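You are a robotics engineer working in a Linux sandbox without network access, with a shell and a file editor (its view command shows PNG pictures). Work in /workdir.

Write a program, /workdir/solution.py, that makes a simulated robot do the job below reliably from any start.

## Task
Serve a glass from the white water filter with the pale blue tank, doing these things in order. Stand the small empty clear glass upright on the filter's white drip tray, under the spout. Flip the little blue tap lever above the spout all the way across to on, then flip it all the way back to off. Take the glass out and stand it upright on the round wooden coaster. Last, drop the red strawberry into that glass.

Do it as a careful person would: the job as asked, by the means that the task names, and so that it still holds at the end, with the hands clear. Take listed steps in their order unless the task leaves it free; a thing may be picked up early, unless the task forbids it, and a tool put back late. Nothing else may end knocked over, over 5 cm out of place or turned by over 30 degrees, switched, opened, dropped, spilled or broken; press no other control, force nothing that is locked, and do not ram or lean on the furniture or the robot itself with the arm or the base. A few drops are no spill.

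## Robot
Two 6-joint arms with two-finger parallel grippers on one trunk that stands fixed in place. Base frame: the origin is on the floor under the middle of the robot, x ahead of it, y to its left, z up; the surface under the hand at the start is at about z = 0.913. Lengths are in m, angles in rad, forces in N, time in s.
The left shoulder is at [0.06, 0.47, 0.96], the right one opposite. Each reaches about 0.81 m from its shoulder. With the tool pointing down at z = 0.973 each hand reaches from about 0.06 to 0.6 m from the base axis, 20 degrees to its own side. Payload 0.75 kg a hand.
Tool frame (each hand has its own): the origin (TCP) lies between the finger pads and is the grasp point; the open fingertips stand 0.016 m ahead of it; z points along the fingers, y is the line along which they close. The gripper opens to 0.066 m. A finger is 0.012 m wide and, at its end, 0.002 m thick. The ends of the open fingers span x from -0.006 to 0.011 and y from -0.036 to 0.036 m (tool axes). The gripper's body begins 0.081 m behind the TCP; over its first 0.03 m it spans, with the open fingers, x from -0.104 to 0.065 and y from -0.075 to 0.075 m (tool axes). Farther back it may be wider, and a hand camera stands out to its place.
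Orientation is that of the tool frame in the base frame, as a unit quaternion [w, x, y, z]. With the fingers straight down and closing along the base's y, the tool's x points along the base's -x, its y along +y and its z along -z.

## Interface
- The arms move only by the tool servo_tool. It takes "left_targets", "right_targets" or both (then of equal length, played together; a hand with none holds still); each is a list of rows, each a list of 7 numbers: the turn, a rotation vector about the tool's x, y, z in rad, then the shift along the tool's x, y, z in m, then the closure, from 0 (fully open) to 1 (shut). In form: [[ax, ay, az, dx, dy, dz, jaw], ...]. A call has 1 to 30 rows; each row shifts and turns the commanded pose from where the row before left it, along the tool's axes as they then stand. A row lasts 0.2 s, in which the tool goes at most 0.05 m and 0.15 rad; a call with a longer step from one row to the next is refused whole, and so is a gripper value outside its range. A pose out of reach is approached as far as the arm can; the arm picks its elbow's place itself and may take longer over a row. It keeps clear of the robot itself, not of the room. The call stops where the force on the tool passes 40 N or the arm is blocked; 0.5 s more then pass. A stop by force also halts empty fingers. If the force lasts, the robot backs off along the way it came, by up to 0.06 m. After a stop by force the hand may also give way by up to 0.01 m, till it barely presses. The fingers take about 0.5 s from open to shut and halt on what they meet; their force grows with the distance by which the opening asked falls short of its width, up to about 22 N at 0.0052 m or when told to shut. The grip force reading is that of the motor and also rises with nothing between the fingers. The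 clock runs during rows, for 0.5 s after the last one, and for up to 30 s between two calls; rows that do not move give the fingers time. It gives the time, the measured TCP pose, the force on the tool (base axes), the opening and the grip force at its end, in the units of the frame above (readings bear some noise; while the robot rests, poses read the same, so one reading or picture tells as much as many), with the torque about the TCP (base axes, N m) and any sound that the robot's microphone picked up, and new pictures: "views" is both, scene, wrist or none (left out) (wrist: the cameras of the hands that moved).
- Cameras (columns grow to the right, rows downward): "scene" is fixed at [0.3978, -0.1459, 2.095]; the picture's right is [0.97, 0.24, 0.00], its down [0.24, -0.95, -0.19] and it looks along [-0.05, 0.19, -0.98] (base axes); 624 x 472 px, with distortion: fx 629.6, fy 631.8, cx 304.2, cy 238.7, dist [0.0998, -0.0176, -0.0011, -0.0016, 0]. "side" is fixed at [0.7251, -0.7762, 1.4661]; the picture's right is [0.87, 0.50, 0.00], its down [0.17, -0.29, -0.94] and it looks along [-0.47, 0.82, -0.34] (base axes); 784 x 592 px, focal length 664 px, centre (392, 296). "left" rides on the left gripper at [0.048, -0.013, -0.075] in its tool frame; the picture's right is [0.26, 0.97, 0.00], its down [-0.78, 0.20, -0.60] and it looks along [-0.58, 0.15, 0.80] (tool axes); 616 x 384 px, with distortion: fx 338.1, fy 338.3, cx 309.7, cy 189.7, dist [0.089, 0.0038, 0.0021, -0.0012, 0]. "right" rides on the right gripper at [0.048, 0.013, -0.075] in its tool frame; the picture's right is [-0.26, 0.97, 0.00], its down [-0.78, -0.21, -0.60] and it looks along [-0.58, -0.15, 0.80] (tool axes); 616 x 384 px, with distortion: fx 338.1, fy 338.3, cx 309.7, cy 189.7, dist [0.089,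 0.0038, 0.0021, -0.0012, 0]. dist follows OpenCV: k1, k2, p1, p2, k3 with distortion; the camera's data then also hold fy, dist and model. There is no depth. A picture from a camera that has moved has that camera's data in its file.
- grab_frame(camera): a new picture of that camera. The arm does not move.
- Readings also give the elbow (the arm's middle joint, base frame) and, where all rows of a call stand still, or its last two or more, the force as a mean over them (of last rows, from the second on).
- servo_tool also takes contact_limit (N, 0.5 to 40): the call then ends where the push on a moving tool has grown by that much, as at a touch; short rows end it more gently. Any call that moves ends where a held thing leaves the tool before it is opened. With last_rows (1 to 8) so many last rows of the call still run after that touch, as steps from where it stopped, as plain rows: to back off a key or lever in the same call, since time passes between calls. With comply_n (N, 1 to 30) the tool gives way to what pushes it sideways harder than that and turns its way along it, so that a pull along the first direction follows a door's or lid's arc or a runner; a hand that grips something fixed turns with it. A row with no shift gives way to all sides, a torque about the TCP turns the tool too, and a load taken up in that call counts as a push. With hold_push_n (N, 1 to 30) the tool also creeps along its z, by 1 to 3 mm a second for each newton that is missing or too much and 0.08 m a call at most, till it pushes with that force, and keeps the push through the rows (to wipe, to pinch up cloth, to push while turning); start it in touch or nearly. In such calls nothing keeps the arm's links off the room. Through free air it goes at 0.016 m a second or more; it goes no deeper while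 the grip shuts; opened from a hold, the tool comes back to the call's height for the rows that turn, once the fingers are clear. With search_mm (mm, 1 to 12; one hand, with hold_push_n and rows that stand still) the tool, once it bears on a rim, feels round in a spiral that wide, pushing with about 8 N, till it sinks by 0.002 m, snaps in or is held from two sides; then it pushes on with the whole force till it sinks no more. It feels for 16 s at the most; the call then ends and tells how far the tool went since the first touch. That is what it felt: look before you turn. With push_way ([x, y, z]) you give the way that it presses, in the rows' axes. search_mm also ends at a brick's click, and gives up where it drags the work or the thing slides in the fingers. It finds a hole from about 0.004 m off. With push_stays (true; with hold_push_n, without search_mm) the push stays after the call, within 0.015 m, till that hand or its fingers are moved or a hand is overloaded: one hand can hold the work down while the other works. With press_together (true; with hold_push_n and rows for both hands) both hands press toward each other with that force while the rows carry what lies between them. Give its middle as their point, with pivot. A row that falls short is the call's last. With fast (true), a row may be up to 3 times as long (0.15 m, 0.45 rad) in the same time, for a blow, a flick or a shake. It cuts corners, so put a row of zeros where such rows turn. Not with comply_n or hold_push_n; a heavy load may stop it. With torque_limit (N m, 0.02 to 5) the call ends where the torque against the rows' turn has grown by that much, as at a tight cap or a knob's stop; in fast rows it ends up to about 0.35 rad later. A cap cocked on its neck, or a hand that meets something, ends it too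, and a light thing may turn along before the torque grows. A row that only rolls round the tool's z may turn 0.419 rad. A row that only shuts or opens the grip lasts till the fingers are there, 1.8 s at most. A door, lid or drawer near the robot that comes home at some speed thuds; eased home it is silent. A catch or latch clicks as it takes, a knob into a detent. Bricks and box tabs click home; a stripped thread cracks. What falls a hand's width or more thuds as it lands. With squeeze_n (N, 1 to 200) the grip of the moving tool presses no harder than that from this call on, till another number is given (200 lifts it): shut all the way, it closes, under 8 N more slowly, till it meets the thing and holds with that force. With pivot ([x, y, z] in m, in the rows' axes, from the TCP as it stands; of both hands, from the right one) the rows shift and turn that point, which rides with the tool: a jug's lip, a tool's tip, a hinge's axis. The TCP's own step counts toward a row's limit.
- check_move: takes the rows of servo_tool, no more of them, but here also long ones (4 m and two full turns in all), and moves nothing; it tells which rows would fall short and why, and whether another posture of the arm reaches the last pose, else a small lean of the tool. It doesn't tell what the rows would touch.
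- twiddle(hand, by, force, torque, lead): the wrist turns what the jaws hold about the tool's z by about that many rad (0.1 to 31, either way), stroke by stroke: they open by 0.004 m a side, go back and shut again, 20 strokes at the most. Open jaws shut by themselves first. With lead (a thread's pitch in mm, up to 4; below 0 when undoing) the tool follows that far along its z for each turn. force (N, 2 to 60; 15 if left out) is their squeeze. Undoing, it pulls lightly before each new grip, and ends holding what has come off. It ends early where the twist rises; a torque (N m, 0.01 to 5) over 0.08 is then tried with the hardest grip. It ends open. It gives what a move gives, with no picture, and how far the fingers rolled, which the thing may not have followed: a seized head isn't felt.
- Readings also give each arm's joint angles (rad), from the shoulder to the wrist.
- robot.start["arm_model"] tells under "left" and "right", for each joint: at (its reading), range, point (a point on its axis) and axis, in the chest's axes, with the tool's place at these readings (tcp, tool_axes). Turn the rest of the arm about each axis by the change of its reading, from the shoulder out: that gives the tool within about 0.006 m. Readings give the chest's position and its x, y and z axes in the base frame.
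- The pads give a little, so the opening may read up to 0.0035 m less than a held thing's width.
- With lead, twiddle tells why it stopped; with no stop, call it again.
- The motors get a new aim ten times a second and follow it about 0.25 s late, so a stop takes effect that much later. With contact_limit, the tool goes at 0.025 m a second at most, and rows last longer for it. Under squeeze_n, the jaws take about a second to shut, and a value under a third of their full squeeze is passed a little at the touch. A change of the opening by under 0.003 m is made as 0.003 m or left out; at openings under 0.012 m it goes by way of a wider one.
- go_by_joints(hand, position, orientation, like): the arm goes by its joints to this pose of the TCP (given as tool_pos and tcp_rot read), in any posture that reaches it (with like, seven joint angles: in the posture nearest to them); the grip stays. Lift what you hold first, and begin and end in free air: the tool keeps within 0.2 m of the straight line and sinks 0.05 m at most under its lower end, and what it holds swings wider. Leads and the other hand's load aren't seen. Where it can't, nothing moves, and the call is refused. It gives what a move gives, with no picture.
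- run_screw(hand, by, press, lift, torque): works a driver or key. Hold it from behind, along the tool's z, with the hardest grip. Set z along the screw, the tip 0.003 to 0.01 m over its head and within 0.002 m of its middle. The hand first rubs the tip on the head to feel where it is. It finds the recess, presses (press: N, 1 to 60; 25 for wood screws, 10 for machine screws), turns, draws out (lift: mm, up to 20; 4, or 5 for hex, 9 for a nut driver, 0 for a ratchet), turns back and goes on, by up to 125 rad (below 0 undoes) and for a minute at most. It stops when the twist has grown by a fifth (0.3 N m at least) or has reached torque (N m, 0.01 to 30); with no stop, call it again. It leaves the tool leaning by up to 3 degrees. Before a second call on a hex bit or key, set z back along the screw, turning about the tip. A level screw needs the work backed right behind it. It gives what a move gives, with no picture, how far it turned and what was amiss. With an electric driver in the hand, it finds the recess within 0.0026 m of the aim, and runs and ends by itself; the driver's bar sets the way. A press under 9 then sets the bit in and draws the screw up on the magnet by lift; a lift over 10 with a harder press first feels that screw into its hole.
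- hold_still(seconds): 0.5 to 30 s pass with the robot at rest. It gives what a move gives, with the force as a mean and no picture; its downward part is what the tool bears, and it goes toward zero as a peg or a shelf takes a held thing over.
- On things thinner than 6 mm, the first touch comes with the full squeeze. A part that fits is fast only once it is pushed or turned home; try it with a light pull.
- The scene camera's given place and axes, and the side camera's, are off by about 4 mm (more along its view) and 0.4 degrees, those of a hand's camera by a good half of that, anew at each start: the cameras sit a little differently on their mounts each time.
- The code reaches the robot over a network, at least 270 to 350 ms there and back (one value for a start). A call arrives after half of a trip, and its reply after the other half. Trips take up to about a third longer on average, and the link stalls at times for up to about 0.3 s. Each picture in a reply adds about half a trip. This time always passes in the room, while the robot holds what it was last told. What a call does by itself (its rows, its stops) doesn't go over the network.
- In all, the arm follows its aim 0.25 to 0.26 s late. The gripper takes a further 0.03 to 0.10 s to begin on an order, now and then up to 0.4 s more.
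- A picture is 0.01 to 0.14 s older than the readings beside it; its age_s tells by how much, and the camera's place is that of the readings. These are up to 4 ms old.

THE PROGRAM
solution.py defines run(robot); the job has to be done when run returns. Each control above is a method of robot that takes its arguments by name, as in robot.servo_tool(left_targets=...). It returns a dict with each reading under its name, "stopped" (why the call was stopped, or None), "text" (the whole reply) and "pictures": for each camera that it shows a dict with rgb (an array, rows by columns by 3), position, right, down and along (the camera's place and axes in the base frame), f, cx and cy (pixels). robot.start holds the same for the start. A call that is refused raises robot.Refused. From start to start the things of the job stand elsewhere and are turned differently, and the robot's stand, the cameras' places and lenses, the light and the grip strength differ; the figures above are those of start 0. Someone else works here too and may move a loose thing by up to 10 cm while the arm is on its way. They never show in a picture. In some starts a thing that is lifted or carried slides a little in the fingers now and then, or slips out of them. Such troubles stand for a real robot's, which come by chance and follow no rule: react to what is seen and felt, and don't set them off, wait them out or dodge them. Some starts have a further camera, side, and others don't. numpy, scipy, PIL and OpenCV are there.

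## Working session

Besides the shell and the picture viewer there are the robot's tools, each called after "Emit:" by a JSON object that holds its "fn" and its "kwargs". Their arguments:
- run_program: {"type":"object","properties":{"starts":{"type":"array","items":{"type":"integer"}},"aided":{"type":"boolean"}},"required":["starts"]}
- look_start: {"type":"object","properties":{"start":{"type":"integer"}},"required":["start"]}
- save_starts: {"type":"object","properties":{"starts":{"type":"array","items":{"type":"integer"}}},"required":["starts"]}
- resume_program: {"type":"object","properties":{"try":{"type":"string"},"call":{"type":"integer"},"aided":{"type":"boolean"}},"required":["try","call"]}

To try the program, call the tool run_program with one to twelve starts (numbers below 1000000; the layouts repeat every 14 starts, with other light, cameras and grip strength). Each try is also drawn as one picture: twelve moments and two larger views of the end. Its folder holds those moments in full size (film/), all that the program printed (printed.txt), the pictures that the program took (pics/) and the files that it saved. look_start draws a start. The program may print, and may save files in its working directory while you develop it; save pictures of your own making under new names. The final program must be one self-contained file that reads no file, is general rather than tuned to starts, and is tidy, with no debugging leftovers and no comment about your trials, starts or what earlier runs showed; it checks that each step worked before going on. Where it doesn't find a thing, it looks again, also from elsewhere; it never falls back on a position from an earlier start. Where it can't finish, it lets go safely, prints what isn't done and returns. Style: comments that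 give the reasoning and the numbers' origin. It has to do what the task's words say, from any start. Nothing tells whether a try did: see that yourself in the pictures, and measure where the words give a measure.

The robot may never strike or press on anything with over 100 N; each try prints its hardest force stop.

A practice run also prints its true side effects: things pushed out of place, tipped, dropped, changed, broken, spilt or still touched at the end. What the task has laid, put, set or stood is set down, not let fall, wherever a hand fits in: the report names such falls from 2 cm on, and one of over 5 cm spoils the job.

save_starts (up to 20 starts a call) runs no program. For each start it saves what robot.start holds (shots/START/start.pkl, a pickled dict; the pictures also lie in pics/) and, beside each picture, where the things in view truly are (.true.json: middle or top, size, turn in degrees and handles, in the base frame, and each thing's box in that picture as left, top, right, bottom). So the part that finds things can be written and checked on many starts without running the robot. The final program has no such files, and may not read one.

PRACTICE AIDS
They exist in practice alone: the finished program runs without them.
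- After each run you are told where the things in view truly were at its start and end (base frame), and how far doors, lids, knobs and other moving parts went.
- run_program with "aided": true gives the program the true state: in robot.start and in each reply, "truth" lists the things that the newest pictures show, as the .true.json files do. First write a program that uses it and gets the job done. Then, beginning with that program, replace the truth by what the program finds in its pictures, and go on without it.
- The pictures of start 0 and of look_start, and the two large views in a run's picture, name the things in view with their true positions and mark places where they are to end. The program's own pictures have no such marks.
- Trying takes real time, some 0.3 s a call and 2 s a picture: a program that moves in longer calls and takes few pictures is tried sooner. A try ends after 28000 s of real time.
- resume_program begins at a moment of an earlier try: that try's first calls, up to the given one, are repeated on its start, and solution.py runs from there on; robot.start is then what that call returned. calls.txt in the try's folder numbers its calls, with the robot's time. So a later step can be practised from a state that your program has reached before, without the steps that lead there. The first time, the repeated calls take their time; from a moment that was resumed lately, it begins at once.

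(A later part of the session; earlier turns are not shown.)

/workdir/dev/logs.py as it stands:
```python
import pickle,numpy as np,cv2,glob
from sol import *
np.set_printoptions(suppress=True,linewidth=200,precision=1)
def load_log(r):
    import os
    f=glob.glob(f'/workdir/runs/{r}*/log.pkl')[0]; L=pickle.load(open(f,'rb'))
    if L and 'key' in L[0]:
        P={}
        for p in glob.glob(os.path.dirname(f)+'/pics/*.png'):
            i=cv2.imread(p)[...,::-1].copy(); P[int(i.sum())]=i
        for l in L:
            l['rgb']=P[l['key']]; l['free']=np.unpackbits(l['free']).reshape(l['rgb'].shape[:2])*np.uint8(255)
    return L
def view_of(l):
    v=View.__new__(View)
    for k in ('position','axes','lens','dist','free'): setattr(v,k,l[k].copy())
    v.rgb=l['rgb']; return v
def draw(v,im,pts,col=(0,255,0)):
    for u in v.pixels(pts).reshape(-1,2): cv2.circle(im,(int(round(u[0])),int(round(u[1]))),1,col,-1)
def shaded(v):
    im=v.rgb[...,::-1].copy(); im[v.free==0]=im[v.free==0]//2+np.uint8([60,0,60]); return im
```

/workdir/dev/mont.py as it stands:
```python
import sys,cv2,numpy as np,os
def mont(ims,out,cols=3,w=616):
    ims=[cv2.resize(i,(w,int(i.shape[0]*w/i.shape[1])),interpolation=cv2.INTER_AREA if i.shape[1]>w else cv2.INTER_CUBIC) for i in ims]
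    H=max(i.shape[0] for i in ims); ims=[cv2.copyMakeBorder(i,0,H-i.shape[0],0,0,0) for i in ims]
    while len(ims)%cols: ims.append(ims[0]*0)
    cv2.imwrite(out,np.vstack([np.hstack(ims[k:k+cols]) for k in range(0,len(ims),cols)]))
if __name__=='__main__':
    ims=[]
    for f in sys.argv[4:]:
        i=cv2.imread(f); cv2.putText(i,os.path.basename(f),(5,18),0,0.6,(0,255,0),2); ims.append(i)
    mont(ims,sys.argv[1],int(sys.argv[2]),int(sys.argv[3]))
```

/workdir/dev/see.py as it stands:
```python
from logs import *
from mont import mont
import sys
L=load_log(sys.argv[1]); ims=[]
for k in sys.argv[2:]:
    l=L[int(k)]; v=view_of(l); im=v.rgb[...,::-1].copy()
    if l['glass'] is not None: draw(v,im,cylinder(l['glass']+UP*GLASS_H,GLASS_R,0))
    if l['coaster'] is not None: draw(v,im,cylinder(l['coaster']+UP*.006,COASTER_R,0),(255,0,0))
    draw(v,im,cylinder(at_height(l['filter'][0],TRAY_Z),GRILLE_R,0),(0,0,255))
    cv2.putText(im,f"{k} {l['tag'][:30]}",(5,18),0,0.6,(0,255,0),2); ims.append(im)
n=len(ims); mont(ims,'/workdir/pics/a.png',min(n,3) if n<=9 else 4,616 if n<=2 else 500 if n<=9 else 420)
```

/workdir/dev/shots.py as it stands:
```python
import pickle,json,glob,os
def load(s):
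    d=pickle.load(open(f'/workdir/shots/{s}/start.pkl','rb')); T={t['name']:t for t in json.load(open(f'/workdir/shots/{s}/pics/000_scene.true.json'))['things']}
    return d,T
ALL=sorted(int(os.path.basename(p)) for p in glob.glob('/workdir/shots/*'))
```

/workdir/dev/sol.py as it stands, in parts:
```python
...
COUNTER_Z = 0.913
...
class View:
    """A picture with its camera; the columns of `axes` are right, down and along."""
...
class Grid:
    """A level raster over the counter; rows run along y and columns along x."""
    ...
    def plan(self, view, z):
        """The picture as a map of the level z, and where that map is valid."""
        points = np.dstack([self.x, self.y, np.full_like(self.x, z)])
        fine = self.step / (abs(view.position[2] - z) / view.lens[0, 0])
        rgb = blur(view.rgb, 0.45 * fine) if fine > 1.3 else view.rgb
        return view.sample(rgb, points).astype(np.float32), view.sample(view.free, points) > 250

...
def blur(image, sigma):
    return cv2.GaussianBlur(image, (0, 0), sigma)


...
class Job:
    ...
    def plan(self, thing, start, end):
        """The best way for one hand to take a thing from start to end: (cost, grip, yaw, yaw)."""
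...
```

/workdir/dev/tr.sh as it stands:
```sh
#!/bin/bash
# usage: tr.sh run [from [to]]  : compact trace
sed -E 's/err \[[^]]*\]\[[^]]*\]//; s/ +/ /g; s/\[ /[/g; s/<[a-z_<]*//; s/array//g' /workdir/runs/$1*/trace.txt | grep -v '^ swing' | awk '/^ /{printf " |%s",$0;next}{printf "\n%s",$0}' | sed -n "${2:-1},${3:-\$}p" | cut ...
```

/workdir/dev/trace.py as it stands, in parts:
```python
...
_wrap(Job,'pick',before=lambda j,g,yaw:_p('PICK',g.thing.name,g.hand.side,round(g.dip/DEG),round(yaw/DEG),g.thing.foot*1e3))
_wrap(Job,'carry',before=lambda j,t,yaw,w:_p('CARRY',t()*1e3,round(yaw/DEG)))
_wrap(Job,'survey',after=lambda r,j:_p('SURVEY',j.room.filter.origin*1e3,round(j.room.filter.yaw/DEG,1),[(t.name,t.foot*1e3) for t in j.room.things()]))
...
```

Emit:
{"fn": "run_program", "kwargs": {"starts": [20,119,101,115,24,25,27,28,29,30], "aided": true}}

```text
start 20: the program crashed; ended at 24 s after 12 calls; force stops 0; side effects: juice glass is still touched; picture: runs/024_start20/film.png
truly, at the start (base frame, m): juice glass middle [0.465, -0.135, 0.956], turned 67.0 degrees; water filter stand top [0.5, 0.1, 0.929], turned -90.0 degrees; water filter tap middle [0.524, 0.1, 1.094], turned to -0.0 degrees (shut 0.0, open 38.0); coaster middle [0.349, -0.299, 0.916], turned -11.0 degrees; strawberry middle [0.389, -0.009, 0.93], turned 115.0 degrees; lemon half middle [0.4, -0.65, 0.931], turned -90.0 degrees; batter jug middle [0.59, 0.394, 0.973], turned -120.0 degrees; orange half middle [0.4, -0.75, 0.931], turned -90.0 degrees; water pitcher middle [0.614, -0.337, 0.998], turned -110.0 degrees; grounds cup middle [0.62, -0.5, 0.938], turned -90.0 degrees; teaspoon middle [0.608, -0.62, 0.918], turned -82.0 degrees
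truly, at the end (base frame, m): juice glass middle [0.465, -0.135, 0.956], turned 67.0 degrees; water filter stand top [0.5, 0.1, 0.929], turned -90.0 degrees; water filter tap middle [0.524, 0.1, 1.094], turned to -0.0 degrees (shut 0.0, open 38.0); coaster middle [0.349, -0.299, 0.916], turned -11.0 degrees; strawberry middle [0.389, -0.009, 0.93], turned 115.0 degrees; water pitcher middle [0.614, -0.337, 0.998], turned -110.0 degrees; water filter middle [0.57, 0.1, 0.998], turned -90.0 degrees; filter tank middle [0.633, 0.1, 1.158], turned -90.0 degrees; batter jug middle [0.59, 0.394, 0.973], turned -120.0 degrees; soda maker bottle middle [0.83, -0.22, 1.043], turned -90.0 degrees; grounds cup middle [0.62, -0.5, 0.938], turned -90.0 degrees; citrus press middle [0.84, 0.01, 1.039], turned -90.0 degrees; soda maker middle [0.88, -0.22, 1.113], turned -90.0 degrees
truly, parts that move: water filter tap turns from 0 (shut) to 38 (open) degrees: -0 at the start, -0 to -0 on the way, -0 at the end
Traceback (most recent call last):
  File "solution.py", line 1735, in run
    try: _run(robot)
         ~~~~^^^^^^^
  File "solution.py", line 1670, in run
    step()
    ~~~~^^
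  File "solution.py", line 1482, in glass_to_tray
    yaw = self.fetch(self.room.glass, self.under_spout,
  File "solution.py", line 1433, in fetch
    self.set_down(spot, self.carry(lambda: spot, end_yaw))
                        ~~~~~~~~~~^^^^^^^^^^^^^^^^^^^^^^^
  File "solution.py", line 1694, in g
    if before: before(*a,**k)
               ~~~~~~^^^^^^^^
TypeError: <lambda>() missing 1 required positional argument: 'w'

start 119: the program crashed; ended at 118 s after 62 calls; force stops 0; side effects: juice glass is still touched; picture: runs/024_start119/film.png
truly, at the start (base frame, m): juice glass middle [0.583, 0.149, 0.956], turned 49.0 degrees; water filter stand top [0.5, 0.3, 0.929], turned -90.0 degrees; water filter tap middle [0.524, 0.3, 1.094], turned to -0.0 degrees (shut 0.0, open 38.0); coaster middle [0.385, -0.112, 0.916], turned 146.0 degrees; strawberry middle [0.357, 0.132, 0.93], turned 130.0 degrees; lemon half middle [0.4, -0.45, 0.931], turned -90.0 degrees; orange half middle [0.4, -0.55, 0.931], turned -90.0 degrees; orange half middle [0.4, -0.65, 0.931], turned -90.0 degrees; filter tank middle [0.633, 0.3, 1.158], turned -90.0 degrees; batter jug middle [0.59, 0.594, 0.973], turned -120.0 degrees; mug middle [0.579, -0.643, 0.961], turned -130.0 degrees; water filter middle [0.57, 0.3, 0.998], turned -90.0 degrees; teaspoon middle [0.608, -0.42, 0.918], turned -82.0 degrees; coffee bean jar middle [0.67, -0.51, 0.973], turned -90.0 degrees; grounds cup middle [0.62, -0.3, 0.938], turned -90.0 degrees; waffle iron switch middle [0.684, 0.489, 0.935], turned to 0.0 degrees (shut 0.0, open 38.0)
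truly, at the end (base frame, m): juice glass middle [0.467, 0.217, 0.972], turned 31.0 degrees; water filter stand top [0.5, 0.3, 0.929], turned -90.0 degrees; water filter tap middle [0.523, 0.3, 1.094], turned to 0.2 degrees (shut 0.0, open 38.0); coaster middle [0.385, -0.112, 0.916], turned 146.0 degrees; strawberry middle [0.357, 0.132, 0.93], turned 130.0 degrees; water filter middle [0.57, 0.3, 0.998], turned -90.0 degrees; filter tank middle [0.633, 0.3, 1.158], turned -90.0 degrees; lemon half middle [0.4, -0.45, 0.931], turned -90.0 degrees; orange half middle [0.4, -0.55, 0.931], turned -90.0 degrees; orange half middle [0.4, -0.65, 0.931], turned -90.0 degrees; waffle iron switch middle [0.684, 0.489, 0.935], turned to 0.0 degrees (shut 0.0, open 38.0); water pitcher middle [0.614, -0.137, 0.998], turned -110.0 degrees; mug middle [0.579, -0.643, 0.961], turned -130.0 degrees; teaspoon middle [0.608, -0.42, 0.918], turned -82.0 degrees; citrus press middle [0.84, 0.21, 1.039], turned -90.0 degrees; batter jug middle [0.59, 0.594, 0.973], turned -120.0 degrees
truly, parts that move: water filter tap turns from 0 (shut) to 38 (open) degrees: -0 at the start, -0 to 37.9 on the way, 0.2 at the end; waffle iron switch turns from 0 (shut) to 38 (open) degrees: 0 at the start, 0 to 0 on the way, 0 at the end; soda maker head slides from 0 (shut) to 83 (open) mm: 0 at the start, 0 to 0 on the way, 0 at the end; waffle iron lid turns from 0 (shut) to 100 (open) degrees: -0 at the start, -0 to -0 on the way, -0 at the end
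Trying to stand the glass on the coaster: the glass has slid in the fingers.
Traceback (most recent call last):
  File "solution.py", line 1735, in run
    try: _run(robot)
         ~~~~^^^^^^^
  File "solution.py", line 1669, in run
    job.recover()
    ~~~~~~~~~~~^^
  File "solution.py", line 1458, in recover
    self.put_by()
    ~~~~~~~~~~~^^
  File "solution.py", line 1451, in put_by
    return self.set_down(spot, self.carry(lambda: spot, here[3], any_hold=True))
                               ~~~~~~~~~~^^^^^^^^^^^^^^^^^^^^^^^^^^^^^^^^^^^^^^
  File "solution.py", line 1694, in g
    if before: before(*a,**k)
               ~~~~~~^^^^^^^^
TypeError: <lambda>() got an unexpected keyword argument 'any_hold'

start 101: the program ran to its end; ended at 196 s after 96 calls; force stops 0; side effects: none; picture: runs/024_start101/film.png
truly, at the start (base frame, m): juice glass middle [0.415, -0.088, 0.956], turned -178.0 degrees; water filter stand top [0.5, 0.1, 0.929], turned -90.0 degrees; water filter tap middle [0.524, 0.1, 1.094], turned to -0.0 degrees (shut 0.0, open 38.0); coaster middle [0.557, -0.163, 0.916], turned -122.0 degrees; strawberry middle [0.314, -0.121, 0.93], turned -164.0 degrees; lemon half middle [0.4, -0.65, 0.931], turned -90.0 degrees; batter jug middle [0.59, 0.394, 0.973], turned -120.0 degrees; orange half middle [0.4, -0.75, 0.931], turned -90.0 degrees; water pitcher middle [0.614, -0.337, 0.998], turned -110.0 degrees; grounds cup middle [0.62, -0.5, 0.938], turned -90.0 degrees; teaspoon middle [0.608, -0.62, 0.918], turned -82.0 degrees
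truly, at the end (base frame, m): juice glass middle [0.557, -0.162, 0.962], turned 170.0 degrees; water filter stand top [0.499, 0.099, 0.929], turned -90.0 degrees; water filter tap middle [0.523, 0.099, 1.094], turned to -0.0 degrees (shut 0.0, open 38.0); coaster middle [0.557, -0.163, 0.916], turned -122.0 degrees; strawberry middle [0.558, -0.164, 0.945], turned -164.0 degrees; lemon half middle [0.4, -0.65, 0.931], turned -90.0 degrees; batter jug middle [0.59, 0.394, 0.973], turned -120.0 degrees; orange half middle [0.4, -0.75, 0.931], turned -90.0 degrees; water pitcher middle [0.614, -0.337, 0.998], turned -110.0 degrees; grounds cup middle [0.62, -0.5, 0.938], turned -90.0 degrees; teaspoon middle [0.608, -0.62, 0.918], turned -82.0 degrees
truly, parts that move: water filter tap turns from 0 (shut) to 38 (open) degrees: -0 at the start, -0 to 37.8 on the way, -0 at the end; waffle iron switch turns from 0 (shut) to 38 (open) degrees: 0 at the start, 0 to 0 on the way, 0 at the end; waffle iron lid turns from 0 (shut) to 100 (open) degrees: -0 at the start, -0 to -0 on the way, -0 at the end; soda maker head slides from 0 (shut) to 83 (open) mm: 0 at the start, 0 to 0 on the way, 0 at the end; soda maker button slides from 0 (shut) to 4 (open) mm: -0 at the start, -0 to -0 on the way, -0 at the end; citrus press lever turns from -75 (shut) to 0 (open) degrees: -75 at the start, -75 to -75 on the way, -75 at the end
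Done.

start 115: the program ran to its end; ended at 214 s after 112 calls; force stops 0; side effects: none; picture: runs/024_start115/film.png
truly, at the start (base frame, m): juice glass middle [0.415, -0.088, 0.956], turned -178.0 degrees; water filter stand top [0.5, 0.1, 0.929], turned -90.0 degrees; water filter tap middle [0.524, 0.1, 1.094], turned to -0.0 degrees (shut 0.0, open 38.0); coaster middle [0.557, -0.163, 0.916], turned -122.0 degrees; strawberry middle [0.314, -0.121, 0.93], turned -164.0 degrees; lemon half middle [0.4, -0.65, 0.931], turned -90.0 degrees; batter jug middle [0.59, 0.394, 0.973], turned -120.0 degrees; orange half middle [0.4, -0.75, 0.931], turned -90.0 degrees; water pitcher middle [0.614, -0.337, 0.998], turned -110.0 degrees; grounds cup middle [0.62, -0.5, 0.938], turned -90.0 degrees; teaspoon middle [0.608, -0.62, 0.918], turned -82.0 degrees
truly, at the end (base frame, m): juice glass middle [0.566, -0.16, 0.962], turned 158.0 degrees; water filter stand top [0.497, 0.101, 0.929], turned -90.0 degrees; water filter tap middle [0.521, 0.101, 1.094], turned to 0.1 degrees (shut 0.0, open 38.0); coaster middle [0.557, -0.163, 0.916], turned -122.0 degrees; strawberry middle [0.562, -0.156, 0.945], turned -164.0 degrees; lemon half middle [0.4, -0.65, 0.931], turned -90.0 degrees; batter jug middle [0.59, 0.394, 0.973], turned -120.0 degrees; orange half middle [0.4, -0.75, 0.931], turned -90.0 degrees; water pitcher middle [0.614, -0.337, 0.998], turned -110.0 degrees; grounds cup middle [0.62, -0.5, 0.938], turned -90.0 degrees; teaspoon middle [0.608, -0.62, 0.918], turned -82.0 degrees
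truly, parts that move: water filter tap turns from 0 (shut) to 38 (open) degrees: -0 at the start, -0 to 37.7 on the way, 0.1 at the end; waffle iron switch turns from 0 (shut) to 38 (open) degrees: 0 at the start, 0 to 0 on the way, 0 at the end; waffle iron lid turns from 0 (shut) to 100 (open) degrees: -0 at the start, -0 to -0 on the way, -0 at the end; soda maker head slides from 0 (shut) to 83 (open) mm: 0 at the start, 0 to 0 on the way, 0 at the end
Trying to stand the glass on the tray: stopped in row 5 (left hand): the held thing left the tool; the commanded pose is now the measured one.
Done.

start 24: the program crashed; ended at 41 s after 21 calls; force stops 0; side effects: juice glass is still touched; picture: runs/024_start24/film.png
truly, at the start (base frame, m): juice glass middle [0.458, -0.045, 0.956], turned -61.0 degrees; water filter stand top [0.5, 0.1, 0.929], turned -90.0 degrees; water filter tap middle [0.524, 0.1, 1.094], turned to -0.0 degrees (shut 0.0, open 38.0); coaster middle [0.311, -0.151, 0.916], turned -133.0 degrees; strawberry middle [0.332, -0.041, 0.93], turned 137.0 degrees; lemon half middle [0.4, -0.65, 0.931], turned -90.0 degrees; batter jug middle [0.59, 0.394, 0.973], turned -120.0 degrees; orange half middle [0.4, -0.75, 0.931], turned -90.0 degrees; water pitcher middle [0.614, -0.337, 0.998], turned -110.0 degrees; grounds cup middle [0.62, -0.5, 0.938], turned -90.0 degrees; teaspoon middle [0.608, -0.62, 0.918], turned -82.0 degrees
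truly, at the end (base frame, m): juice glass middle [0.504, 0.1, 0.986], turned -21.0 degrees; water filter stand top [0.5, 0.1, 0.929], turned -90.0 degrees; water filter tap middle [0.524, 0.1, 1.094], turned to -0.0 degrees (shut 0.0, open 38.0); coaster middle [0.311, -0.151, 0.916], turned -133.0 degrees; strawberry middle [0.332, -0.041, 0.93], turned 137.0 degrees; water filter middle [0.57, 0.1, 0.998], turned -90.0 degrees; filter tank middle [0.633, 0.1, 1.158], turned -90.0 degrees; waffle iron switch middle [0.684, 0.289, 0.935], turned to 0.0 degrees (shut 0.0, open 38.0); lemon half middle [0.4, -0.65, 0.931], turned -90.0 degrees; batter jug middle [0.59, 0.394, 0.973], turned -120.0 degrees; citrus press middle [0.84, 0.01, 1.039], turned -90.0 degrees; orange half middle [0.4, -0.75, 0.931], turned -90.0 degrees; waffle iron lid middle [0.818, 0.31, 0.995], turned to -0.0 degrees (shut 0.0, open 100.0); water pitcher middle [0.614, -0.337, 0.998], turned -110.0 degrees; grounds cup middle [0.62, -0.5, 0.938], turned -90.0 degrees; waffle iron middle [0.821, 0.31, 0.945], turned -90.0 degrees
truly, parts that move: water filter tap turns from 0 (shut) to 38 (open) degrees: -0 at the start, -0 to -0 on the way, -0 at the end; waffle iron switch turns from 0 (shut) to 38 (open) degrees: 0 at the start, 0 to 0 on the way, 0 at the end; waffle iron lid turns from 0 (shut) to 100 (open) degrees: -0 at the start, -0 to -0 on the way, -0 at the end
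Traceback (most recent call last):
  File "solution.py", line 1735, in run
    try: _run(robot)
         ~~~~^^^^^^^
  File "solution.py", line 1670, in run
    step()
    ~~~~^^
  File "solution.py", line 1485, in glass_to_tray
    self.recover()
    ~~~~~~~~~~~~^^
  File "solution.py", line 1458, in recover
    self.put_by()
    ~~~~~~~~~~~^^
  File "solution.py", line 1451, in put_by
    return self.set_down(spot, self.carry(lambda: spot, here[3], any_hold=True))
                               ~~~~~~~~~~^^^^^^^^^^^^^^^^^^^^^^^^^^^^^^^^^^^^^^
  File "solution.py", line 1694, in g
    if before: before(*a,**k)
               ~~~~~~^^^^^^^^
TypeError: <lambda>() got an unexpected keyword argument 'any_hold'

start 25: the program crashed; ended at 117 s after 57 calls; force stops 0; side effects: juice glass is still touched; picture: runs/024_start25/film.png
truly, at the start (base frame, m): juice glass middle [0.454, -0.113, 0.956], turned -3.0 degrees; water filter stand top [0.55, 0.1, 0.929], turned -90.0 degrees; water filter tap middle [0.574, 0.1, 1.094], turned to -0.0 degrees (shut 0.0, open 38.0); coaster middle [0.47, -0.23, 0.916], turned 164.0 degrees; strawberry middle [0.353, -0.134, 0.93], turned -42.0 degrees; lemon half middle [0.45, -0.65, 0.931], turned -90.0 degrees; orange half middle [0.45, -0.75, 0.931], turned -90.0 degrees; batter jug middle [0.64, 0.394, 0.973], turned -120.0 degrees; water pitcher middle [0.664, -0.337, 0.998], turned -110.0 degrees; grounds cup middle [0.67, -0.5, 0.938], turned -90.0 degrees
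truly, at the end (base frame, m): juice glass middle [0.55, 0.098, 0.972], turned 36.0 degrees; water filter stand top [0.549, 0.098, 0.929], turned -90.0 degrees; water filter tap middle [0.573, 0.098, 1.094], turned to 0.1 degrees (shut 0.0, open 38.0); coaster middle [0.47, -0.23, 0.916], turned 164.0 degrees; strawberry middle [0.353, -0.134, 0.93], turned -42.0 degrees; water filter middle [0.619, 0.099, 0.998], turned -90.0 degrees; filter tank middle [0.682, 0.099, 1.158], turned -90.0 degrees; waffle iron switch middle [0.734, 0.289, 0.935], turned to 0.0 degrees (shut 0.0, open 38.0); batter jug middle [0.64, 0.394, 0.973], turned -120.0 degrees; lemon half middle [0.45, -0.65, 0.931], turned -90.0 degrees; citrus press middle [0.89, 0.01, 1.039], turned -90.0 degrees; waffle iron lid middle [0.868, 0.31, 0.995], turned to -0.0 degrees (shut 0.0, open 100.0); waffle iron middle [0.871, 0.31, 0.945], turned -90.0 degrees; orange half middle [0.45, -0.75, 0.931], turned -90.0 degrees; water pitcher middle [0.664, -0.337, 0.998], turned -110.0 degrees; grounds cup middle [0.67, -0.5, 0.938], turned -90.0 degrees
truly, parts that move: water filter tap turns from 0 (shut) to 38 (open) degrees: -0 at the start, -0 to 37.9 on the way, 0.1 at the end; waffle iron switch turns from 0 (shut) to 38 (open) degrees: 0 at the start, 0 to 0 on the way, 0 at the end; waffle iron lid turns from 0 (shut) to 100 (open) degrees: -0 at the start, -0 to -0 on the way, -0 at the end; citrus press lever turns from -75 (shut) to 0 (open) degrees: -75 at the start, -75 to -75 on the way, -75 at the end
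Traceback (most recent call last):
  File "solution.py", line 1735, in run
    try: _run(robot)
         ~~~~^^^^^^^
  File "solution.py", line 1670, in run
    step()
    ~~~~^^
  File "solution.py", line 1613, in glass_to_coaster
    yaw = self.fetch(room.glass, self.on_coaster, lambda view: seen.append(self.watch_coaster(view)))
  File "solution.py", line 1433, in fetch
    self.set_down(spot, self.carry(lambda: spot, end_yaw))
                        ~~~~~~~~~~^^^^^^^^^^^^^^^^^^^^^^^
  File "solution.py", line 1694, in g
    if before: before(*a,**k)
               ~~~~~~^^^^^^^^
TypeError: <lambda>() missing 1 required positional argument: 'w'

start 27: the program ran to its end; ended at 203 s after 101 calls; force stops 0; side effects: none; picture: runs/024_start27/film.png
truly, at the start (base frame, m): juice glass middle [0.337, -0.141, 0.956], turned -144.0 degrees; water filter stand top [0.5, 0.05, 0.929], turned -90.0 degrees; water filter tap middle [0.524, 0.05, 1.094], turned to -0.0 degrees (shut 0.0, open 38.0); coaster middle [0.311, -0.294, 0.916], turned -164.0 degrees; strawberry middle [0.326, -0.065, 0.93], turned -169.0 degrees; lemon half middle [0.4, -0.7, 0.931], turned -90.0 degrees; batter jug middle [0.59, 0.344, 0.973], turned -120.0 degrees; water pitcher middle [0.614, -0.387, 0.998], turned -110.0 degrees; grounds cup middle [0.62, -0.55, 0.938], turned -90.0 degrees; orange half middle [0.4, -0.8, 0.931], turned -90.0 degrees; teaspoon middle [0.608, -0.67, 0.918], turned -82.0 degrees
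truly, at the end (base frame, m): juice glass middle [0.313, -0.297, 0.962], turned -75.0 degrees; water filter stand top [0.5, 0.05, 0.929], turned -90.0 degrees; water filter tap middle [0.524, 0.05, 1.094], turned to -0.0 degrees (shut 0.0, open 38.0); coaster middle [0.311, -0.294, 0.916], turned -164.0 degrees; strawberry middle [0.312, -0.296, 0.945], turned -168.0 degrees; lemon half middle [0.4, -0.7, 0.931], turned -90.0 degrees; batter jug middle [0.59, 0.344, 0.973], turned -120.0 degrees; water pitcher middle [0.614, -0.387, 0.998], turned -110.0 degrees; grounds cup middle [0.62, -0.55, 0.938], turned -90.0 degrees; orange half middle [0.4, -0.8, 0.931], turned -90.0 degrees; teaspoon middle [0.608, -0.67, 0.918], turned -82.0 degrees
truly, parts that move: water filter tap turns from 0 (shut) to 38 (open) degrees: -0 at the start, -0 to 37.9 on the way, -0 at the end; waffle iron switch turns from 0 (shut) to 38 (open) degrees: 0 at the start, 0 to 0 on the way, 0 at the end; waffle iron lid turns from 0 (shut) to 100 (open) degrees: -0 at the start, -0 to -0 on the way, -0 at the end; citrus press lever turns from -75 (shut) to 0 (open) degrees: -75 at the start, -75 to -75 on the way, -75 at the end
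Done.

start 28: the program ran to its end; ended at 223 s after 118 calls; force stops 0; side effects: none; picture: runs/024_start28/film.png
truly, at the start (base frame, m): juice glass middle [0.467, 0.016, 0.956], turned -62.0 degrees; water filter stand top [0.5, 0.2, 0.929], turned -90.0 degrees; water filter tap middle [0.524, 0.2, 1.094], turned to -0.0 degrees (shut 0.0, open 38.0); coaster middle [0.311, -0.142, 0.916], turned -33.0 degrees; strawberry middle [0.302, 0.034, 0.93], turned -139.0 degrees; lemon half middle [0.4, -0.55, 0.931], turned -90.0 degrees; orange half middle [0.4, -0.65, 0.931], turned -90.0 degrees; batter jug middle [0.59, 0.494, 0.973], turned -120.0 degrees; orange half middle [0.4, -0.75, 0.931], turned -90.0 degrees; grounds cup middle [0.62, -0.4, 0.938], turned -90.0 degrees; teaspoon middle [0.608, -0.52, 0.918], turned -82.0 degrees; filter tank middle [0.633, 0.2, 1.158], turned -90.0 degrees; water pitcher middle [0.614, -0.237, 0.998], turned -110.0 degrees; mug middle [0.579, -0.743, 0.961], turned -130.0 degrees; coffee bean jar middle [0.67, -0.61, 0.973], turned -90.0 degrees
truly, at the end (base frame, m): juice glass middle [0.309, -0.145, 0.962], turned -71.0 degrees; water filter stand top [0.5, 0.2, 0.929], turned -90.0 degrees; water filter tap middle [0.524, 0.2, 1.094], turned to -0.0 degrees (shut 0.0, open 38.0); coaster middle [0.311, -0.142, 0.916], turned -33.0 degrees; strawberry middle [0.313, -0.138, 0.945], turned -134.0 degrees; lemon half middle [0.4, -0.55, 0.931], turned -90.0 degrees; orange half middle [0.4, -0.65, 0.931], turned -90.0 degrees; batter jug middle [0.59, 0.494, 0.973], turned -120.0 degrees; orange half middle [0.4, -0.75, 0.931], turned -90.0 degrees; grounds cup middle [0.62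, -0.4, 0.938], turned -90.0 degrees; teaspoon middle [0.608, -0.52, 0.918], turned -82.0 degrees; water pitcher middle [0.614, -0.237, 0.998], turned -110.0 degrees; filter tank middle [0.633, 0.2, 1.158], turned -90.0 degrees; mug middle [0.579, -0.743, 0.961], turned -130.0 degrees; coffee bean jar middle [0.67, -0.61, 0.973], turned -90.0 degrees; water filter middle [0.57, 0.2, 0.998], turned -90.0 degrees
truly, parts that move: water filter tap turns from 0 (shut) to 38 (open) degrees: -0 at the start, -0 to 37.8 on the way, -0 at the end; waffle iron switch turns from 0 (shut) to 38 (open) degrees: 0 at the start, 0 to 0 on the way, 0 at the end; waffle iron lid turns from 0 (shut) to 100 (open) degrees: -0 at the start, -0 to -0 on the way, -0 at the end
Trying to stand the glass on the tray: the glass is not where it was.
Done.

start 29: the program ran to its end; ended at 210 s after 106 calls; force stops 0; side effects: none; picture: runs/024_start29/film.png
truly, at the start (base frame, m): juice glass middle [0.529, 0.116, 0.956], turned -54.0 degrees; water filter stand top [0.5, 0.3, 0.929], turned -90.0 degrees; water filter tap middle [0.524, 0.3, 1.094], turned to -0.0 degrees (shut 0.0, open 38.0); coaster middle [0.415, -0.057, 0.916], turned -24.0 degrees; strawberry middle [0.326, 0.101, 0.93], turned -105.0 degrees; lemon half middle [0.4, -0.45, 0.931], turned -90.0 degrees; orange half middle [0.4, -0.55, 0.931], turned -90.0 degrees; orange half middle [0.4, -0.65, 0.931], turned -90.0 degrees; filter tank middle [0.633, 0.3, 1.158], turned -90.0 degrees; batter jug middle [0.59, 0.594, 0.973], turned -120.0 degrees; mug middle [0.579, -0.643, 0.961], turned -130.0 degrees; teaspoon middle [0.608, -0.42, 0.918], turned -82.0 degrees; water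 filter middle [0.57, 0.3, 0.998], turned -90.0 degrees; coffee bean jar middle [0.67, -0.51, 0.973], turned -90.0 degrees; grounds cup middle [0.62, -0.3, 0.938], turned -90.0 degrees; waffle iron switch middle [0.684, 0.489, 0.935], turned to 0.0 degrees (shut 0.0, open 38.0)
truly, at the end (base frame, m): juice glass middle [0.413, -0.055, 0.962], turned -84.0 degrees; water filter stand top [0.499, 0.3, 0.929], turned -90.0 degrees; water filter tap middle [0.523, 0.3, 1.094], turned to 0.1 degrees (shut 0.0, open 38.0); coaster middle [0.415, -0.057, 0.916], turned -24.0 degrees; strawberry middle [0.418, -0.059, 0.944], turned -147.0 degrees; lemon half middle [0.4, -0.45, 0.931], turned -90.0 degrees; orange half middle [0.4, -0.55, 0.931], turned -90.0 degrees; orange half middle [0.4, -0.65, 0.931], turned -90.0 degrees; filter tank middle [0.633, 0.3, 1.158], turned -90.0 degrees; batter jug middle [0.59, 0.594, 0.973], turned -120.0 degrees; mug middle [0.579, -0.643, 0.961], turned -130.0 degrees; water filter middle [0.569, 0.3, 0.998], turned -90.0 degrees; teaspoon middle [0.608, -0.42, 0.918], turned -82.0 degrees; coffee bean jar middle [0.67, -0.51, 0.973], turned -90.0 degrees; grounds cup middle [0.62, -0.3, 0.938], turned -90.0 degrees; waffle iron switch middle [0.684, 0.489, 0.935], turned to 0.0 degrees (shut 0.0, open 38.0)
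truly, parts that move: water filter tap turns from 0 (shut) to 38 (open) degrees: -0 at the start, -0 to 38 on the way, 0.1 at the end; waffle iron switch turns from 0 (shut) to 38 (open) degrees: 0 at the start, 0 to 0 on the way, 0 at the end; waffle iron lid turns from 0 (shut) to 100 (open) degrees: -0 at the start, -0 to -0 on the way, -0 at the end
Done.

start 30: the program ran to its end; ended at 199 s after 101 calls; force stops 0; side effects: none; picture: runs/024_start30/film.png
truly, at the start (base frame, m): juice glass middle [0.502, -0.153, 0.956], turned 76.0 degrees; water filter stand top [0.5, 0.1, 0.929], turned -90.0 degrees; water filter tap middle [0.524, 0.1, 1.094], turned to -0.0 degrees (shut 0.0, open 38.0); coaster middle [0.396, -0.343, 0.916], turned -67.0 degrees; strawberry middle [0.368, -0.121, 0.93], turned 172.0 degrees; lemon half middle [0.4, -0.65, 0.931], turned -90.0 degrees; batter jug middle [0.59, 0.394, 0.973], turned -120.0 degrees; orange half middle [0.4, -0.75, 0.931], turned -90.0 degrees; water pitcher middle [0.614, -0.337, 0.998], turned -110.0 degrees; grounds cup middle [0.62, -0.5, 0.938], turned -90.0 degrees; teaspoon middle [0.608, -0.62, 0.918], turned -82.0 degrees
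truly, at the end (base frame, m): juice glass middle [0.397, -0.346, 0.962], turned 88.0 degrees; water filter stand top [0.5, 0.099, 0.929], turned -90.0 degrees; water filter tap middle [0.524, 0.099, 1.094], turned to 0.0 degrees (shut 0.0, open 38.0); coaster middle [0.396, -0.343, 0.916], turned -67.0 degrees; strawberry middle [0.397, -0.345, 0.945], turned 172.0 degrees; lemon half middle [0.4, -0.65, 0.931], turned -90.0 degrees; batter jug middle [0.59, 0.394, 0.973], turned -120.0 degrees; orange half middle [0.4, -0.75, 0.931], turned -90.0 degrees; water pitcher middle [0.614, -0.337, 0.998], turned -110.0 degrees; grounds cup middle [0.62, -0.5, 0.938], turned -90.0 degrees; teaspoon middle [0.608, -0.62, 0.918], turned -82.0 degrees
truly, parts that move: water filter tap turns from 0 (shut) to 38 (open) degrees: -0 at the start, -0 to 37.9 on the way, 0 at the end; soda maker head slides from 0 (shut) to 83 (open) mm: 0 at the start, 0 to 0 on the way, 0 at the end; soda maker button slides from 0 (shut) to 4 (open) mm: -0 at the start, -0 to -0 on the way, -0 at the end; waffle iron switch turns from 0 (shut) to 38 (open) degrees: 0 at the start, 0 to 0 on the way, 0 at the end; waffle iron lid turns from 0 (shut) to 100 (open) degrees: -0 at the start, -0 to -0 on the way, -0 at the end; citrus press lever turns from -75 (shut) to 0 (open) degrees: -75 at the start, -75 to -75 on the way, -75 at the end
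Done.
```

```bash
cd /workdir; sed -i "s/before=lambda j,t,yaw,w:/before=lambda j,t,yaw,*a,**k:/" dev/trace.py; W=230 dev/tr.sh 024_start24 10 20; W=200 dev/tr.sh 024_start119 | tail -8;  W=200 dev/tr.sh 024_start115 | grep -B4 -A3 TROUBLE; W=200 dev/tr.sh 024_start115 | grep -B7 'PICK straw'; W=200 dev/tr.sh 024_start28 2 10; cd dev; python3 see.py 024_start24 10 11 12 13
```

```text
#6 close_in l t24 p [458 -44 976] miss [-0.2 -1.7 0.1] 0.1 F18 w66.0/0  | glass [-0.4 0.3] [(0.55, 0), (0.21, 17)]
#7 close_in l t26 p [459 -43 972] miss [0.6 -0.2 -4. ] 0.4 F22 w66.0/0  | glass [0.3 0.1] [(0.56, 0), (0.26, 16)]
#8 close_in l t28 p [457 -42 971] miss [-1. 0. -5.3] 0.6 F16 w66.0/0  | glass [-0.5 0.2] [(0.59, 1), (0.29, 9)]
#9 pick l t30 p [458 -42 971] F15 w52.0/24  | hold 0.66 [6.9 -0.2 -60.4] foot [462.8 -45.7 910.8]
CARRY [506.2 100.3 929. ] 10
#10 go_with_load l t32 p [458 -41 998] miss [1. 1.1 -5.9] 0.6 F10 w52.0/24  | hold 0.64 [6.6 -0.7 -60.7] foot [463. -44.2 937.2] | tray False [506.2 100.3 0. ]
#11 go_with_load l t34 p [465 -6 995] miss [-2.2 0.3 -8.8] 1.5 F21 w52.0/24  | hold 0.66 [7.5 -0.9 -60.3] foot [471.2 -8.1 934.9] | tray False [506.2 100.3 0. ]
#12 go_with_load l t36 p [475 29 999] miss [-2.1 -0.4 -4.8] 1.1 F21 w52.0/24  | hold 0.76 [7.5 -0.9 -60.8] foot [481.5 27.7 938.1] | tray False [506.2 100.3 0. ]
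#13 go_with_load l t39 p [487 65 1002] miss [-0.3 0.7 -2.6] 0.9 F9 w52.0/24  | hold 0.72 [7.2 -0.4 -60.3] foot [493.8 65.3 941.4] | tray False [506.2 100.3 0. ]
#14 go_with_load l t41 p [502 98 1002] miss [2.7 -1. -1.5] 0.3 F13 w52.0/24  | hold 0.42 0.41 [7.2 -0.4 -60.3] foot [508.6 99.4 942. ] | tray False [506.2 100.3 0. ]
#33 close_in l t107 p [482 290 1001] miss [0.6 -0.2 -0.5] 0.6 F14 w66.0/0  | glass [0.6 -0.5] [(0.82, 1), (0.36, 21)]
#34 close_in l t109 NOMATCH p [491 291 991] miss [-0.5 -0.1 -1. ] 0.2 F15 w66.0/0  | glass [-0.6 -0.2] [(0.74, 1), (0.31, 20)]
#35 pick l t111 NOMATCH p [491 290 991] F8 w53.2/24  | hold 0.94 [4.5 -0.6 -63.4] foot [496.2 290.2 927.7]
CARRY [376. -122. 919.] -40
#36 go_with_load l t113 p [490 290 1004] miss [-1.9 -0.1 -3.3] 1.0 F12 w53.2/24  | hold 0.58 [6.1 -0.9 -63.8] foot [494.9 289.6 939.6] | coaster None [0.0, 0.0]
#37 go_with_load l t115 p [474 249 1002] miss [1. 0.6 -5.2] 0.2 F12 w53.2/24  | hold 0.74 [4.5 -1.2 -63.6] foot [478.9 247.9 938.5] | coaster None [0.0, 0.0]
#38 go_with_load l t118 p [458 205 1008] miss [0. -1.1 1.2] 0.5 F12 w53.2/24  | hold 0.53 0.69 [3.9 -1.6 -80.9] foot [461.4 204.5 927.3] | coaster None [0.0, 0.0]
TROUBLE the glass has slid in the fingers
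#7 close_in l t25 p [414 -93 977] miss [0.6 -2.1 1. ] 0.4 F3 w65.9/0  | glass [-0.1 -0.2] [(0.71, 0), (0.32, 6)]
#8 pick l t28 p [415 -92 976] F10 w52.1/27  | hold 0.73 [3.2 -1.2 -65.2] foot [416.9 -95.2 911.2]
CARRY [504.3 93.6 929. ] 0
#9 go_with_load l t30 p [416 -93 998] miss [1.6 -0.2 -10.9] 1.0 F12 w51.9/28  | hold 0.78 [4.9 -2.1 -65.4] foot [419.1 -96.2 932.3] | tray False [504.3 93.6 0. ]
TROUBLE stopped in row 5 (left hand): the held thing left the tool; the commanded pose is now the measured one
#10 recover l t37 p [343 -19 1098] miss [3.9 1. 10.2] 2.0 F20 w65.9/0  | glass [10.7 34.4] [(0.65, 36), (0.2, 27)]
PICK glass left 30 -10 [429.8 -61.7 913. ]
#11 come_near l t40 p [336 -44 1062] F23 w65.9/0  | glass [-0.4 0.2] [(0.61, 0), (0.29, 63)]
#48 go_with_load r t150 p [510 -63 1018] miss [-0.2 -2. -0. ] 0.1 F24 w52.5/27  | hold 0.61 [7.4 0.5 -75.2] foot [516.7 -61.6 942.4] | coaster None [0.18, 0.19]
#49 go_with_load r t152 p [525 -104 1017] miss [-1.2 0.3 -1.5] 0.1 F22 w52.5/27  | hold 0.61 [6.3 -0.2 -71.2] foot [531.3 -103.9 946. ] | coaster None [0.43, 0.43]
#50 go_with_load r t154 p [540 -133 1015] miss [0.8 2.2 0.6] 0.8 F22 w52.5/27  | hold 0.61 [7.7 1.6 -74.1] foot [547.2 -131. 941.1] | coaster [1. -1.2] [0.61, 0.64]
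#51 go_with_load r t156 p [548 -168 1017] miss [-2.1 -0.6 -0.5] 1.4 F18 w52.5/28  | hold 0.56 0.56 [4.3 -0.7 -71.4] foot [553.9 -168.3 945.8] | coaster [-0.5 0.3] [0.68, 0.7]
#52 go_with_load r t159 p [555 -166 997] miss [0.8 0.6 1.3] 0.7 F18 w52.5/27  | hold 0.58 [8.3 0.8 -74.9] foot [562.5 -164.5 921.8]
#53 go_with_load r t162 p [554 -165 997] miss [3.8 3.1 7.2] 0.9 F16 w52.5/28  | hold 0.57 [5.2 1.2 -72.9] foot [559.9 -163.1 924.2]
#54 set_down r t168 p [473 -169 1068] miss [3.6 -3.8 -0.1] 1.1 F18 w65.9/0  | glass [7.2 -2.4] [(0.62, 8), (0.38, 80)] | coaster [0.3 -1.2] [0.73, 0.77]
PICK strawberry right 50 10 [316. -126. 913.]
SURVEY [505.6 184.5 0. ] 0.3 [('glass', ([468.5, -0. , 913. ])), ('coaster', ([316., -158., 913.])), ('strawberry', ([306., 20., 913.]))]
PICK glass left 35 -30 [468.5 -0. 913. ]
#0 come_near l t9 p [401 32 1070] F4 w65.9/0  | glass [1.7 1.7] [(0.66, 2), (0.35, 25)]
#1 close_in l t12 p [413 34 1049] miss [-1.2 -0.6 0. ] 0.3 F7 w65.9/0  | glass None [(0.29, 61), (0.26, 12)]
TROUBLE the glass is not where it was
SURVEY [505.6 184.5 0. ] 0.3 [('coaster', ([316., -158., 913.])), ('strawberry', ([306., 20., 913.]))]
#2 locate l t26 p [336 82 1101] miss [-15.2 13.3 -32.1] 9.5 F7 w65.9/0  | glass None [(0.33, 132), (0.29, 55)]
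#3 locate l t29 p [408 17 1102] F18 w65.9/0  | glass [-0.5 0.7] [(0.53, 1), (0.29, 125)]
PICK glass left 30 -20 [562.5 -21.8 913. ]
```

View /workdir/pics/a.png

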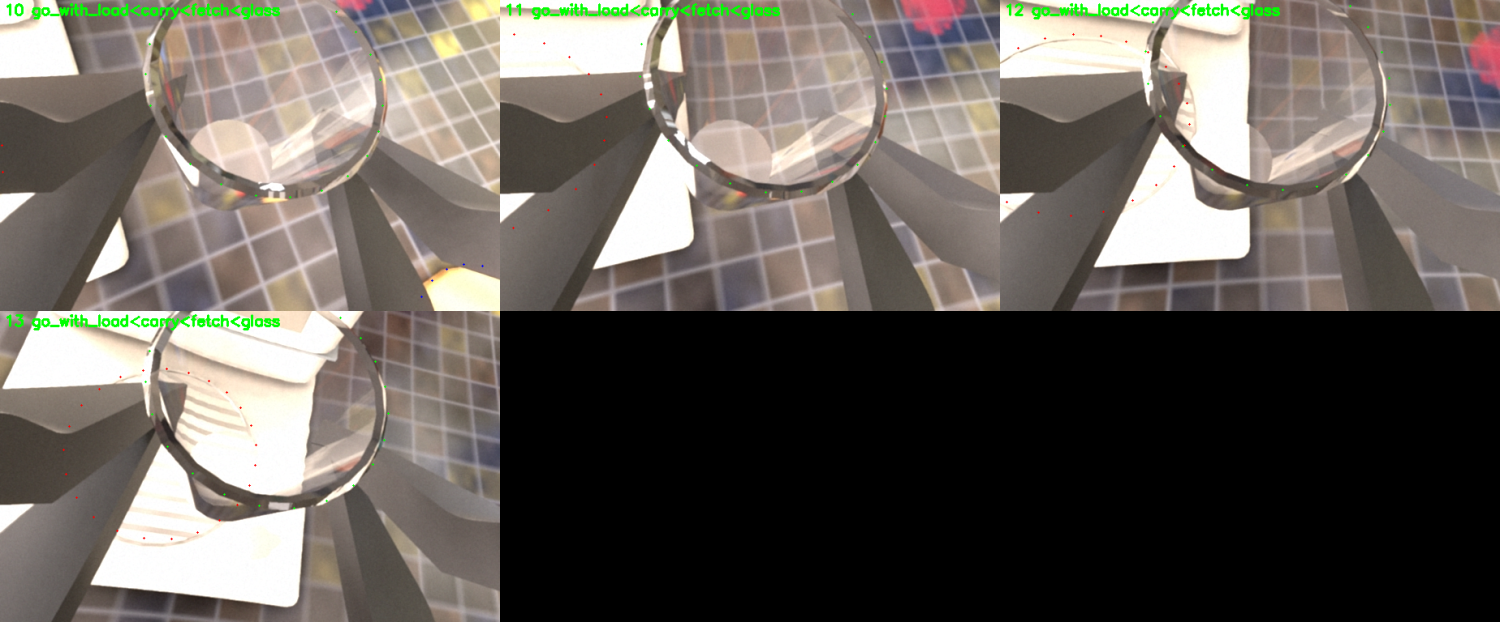

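```bash
cd /workdir; cd dev; cat > t_ex.py <<'E'
from logs import *
from shots import *
rows=[]
for s in ALL:
    d,T=load(s)
    for c in ('left','right','scene'):
        im=d['pictures'][c]['rgb'].astype(float)
        if c=='scene':
            v=View(d['pictures'][c]); g=Grid((.3,-.3),(.5,0),.004); p=g.plan(v,COUNTER_Z)[0].reshape(-1,3); m=np.median(p,0)
        else:
            m=np.median(np.vstack([im[250:380,:60].reshape(-1,3),im[250:380,-60:].reshape(-1,3)]),0); m=np.median(im.reshape(-1,3),0)
        g=im.mean(2); noise=np.median(abs(g-blur(g,1.0)))
        rows.append((s,c,m.mean(),m[0]/m[2],m[1]/np.sqrt(m[0]*m[2]),noise,(im.min(2)>250).mean()))
for c in ('left','right','scene'):
    R=[r for r in rows if r[1]==c]; print(c)
    for i,n in ((2,'bright'),(3,'r/b'),(4,'green'),(5,'noise'),(6,'sat')):
        R.sort(key=lambda r:r[i]); print(' ',n,[(r[0],round(float(r[i]),2)) for r in R[:4]],round(R[len(R)//2][i],2),[(r[0],round(float(r[i]),2)) for r in R[-5:]],'s24',[round(float(r[i]),2) for r in R if r[0]==24])
E
python3 t_ex.py
```

```text
left
  bright [(1, 72.33), (7, 76.33), (105, 80.67), (116, 81.0)] 102.0 [(98, 129.0), (19, 132.33), (23, 135.33), (32, 138.0), (24, 157.67)] s24 [157.67]
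  r/b [(82, 0.9), (6, 0.96), (15, 0.96), (89, 0.96)] 1.12 [(39, 1.23), (2, 1.24), (68, 1.24), (23, 1.26), (95, 1.26)] s24 [1.21]
  green [(58, 0.95), (77, 0.97), (66, 0.97), (73, 0.97)] 1.0 [(82, 1.02), (64, 1.02), (111, 1.02), (39, 1.02), (75, 1.03)] s24 [0.98]
  noise [(113, 0.67), (100, 0.72), (35, 0.73), (107, 0.73)] 1.05 [(11, 1.67), (18, 1.7), (94, 1.75), (33, 1.77), (25, 1.8)] s24 [1.45]
  sat [(71, 0.0), (26, 0.0), (68, 0.0), (30, 0.0)] 0.01 [(63, 0.06), (24, 0.07), (35, 0.07), (29, 0.08), (113, 0.09)] s24 [0.07]
right
  bright [(46, 70.33), (110, 73.33), (6, 76.0), (47, 77.67)] 95.33 [(109, 127.67), (32, 128.33), (51, 131.33), (115, 135.67), (99, 137.67)] s24 [105.33]
  r/b [(51, 0.96), (72, 0.98), (37, 0.99), (82, 1.0)] 1.09 [(84, 1.22), (93, 1.23), (75, 1.23), (108, 1.24), (85, 1.26)] s24 [1.08]
  green [(108, 0.96), (90, 0.97), (41, 0.97), (118, 0.97)] 1.0 [(28, 1.03), (35, 1.03), (110, 1.04), (85, 1.04), (113, 1.04)] s24 [0.98]
  noise [(20, 0.65), (35, 0.69), (82, 0.69), (90, 0.69)] 1.08 [(70, 1.61), (45, 1.61), (79, 1.63), (110, 1.66), (107, 1.66)] s24 [1.12]
  sat [(20, 0.0), (35, 0.0), (82, 0.0), (90, 0.0)] 0.0 [(51, 0.01), (40, 0.01), (115, 0.01), (77, 0.01), (99, 0.02)] s24 [0.0]
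scene
  bright [(73, 69.67), (89, 79.0), (8, 82.33), (30, 85.0)] 102.67 [(15, 123.33), (54, 123.5), (52, 125.33), (93, 126.0), (19, 126.67)] s24 [115.0]
  r/b [(22, 0.96), (89, 0.96), (90, 0.98), (113, 0.99)] 1.08 [(53, 1.19), (81, 1.2), (111, 1.21), (110, 1.22), (96, 1.24)] s24 [1.13]
  green [(59, 0.94), (36, 0.96), (42, 0.96), (27, 0.96)] 0.99 [(28, 1.01), (119, 1.01), (104, 1.01), (116, 1.01), (23, 1.02)] s24 [0.98]
  noise [(117, 1.05), (53, 1.09), (107, 1.1), (73, 1.11)] 2.0 [(66, 2.68), (60, 2.72), (78, 2.81), (116, 2.82), (90, 3.01)] s24 [1.63]
  sat [(73, 0.0), (55, 0.0), (59, 0.0), (27, 0.0)] 0.01 [(93, 0.04), (72, 0.04), (87, 0.04), (115, 0.05), (52, 0.05)] s24 [0.02]
```

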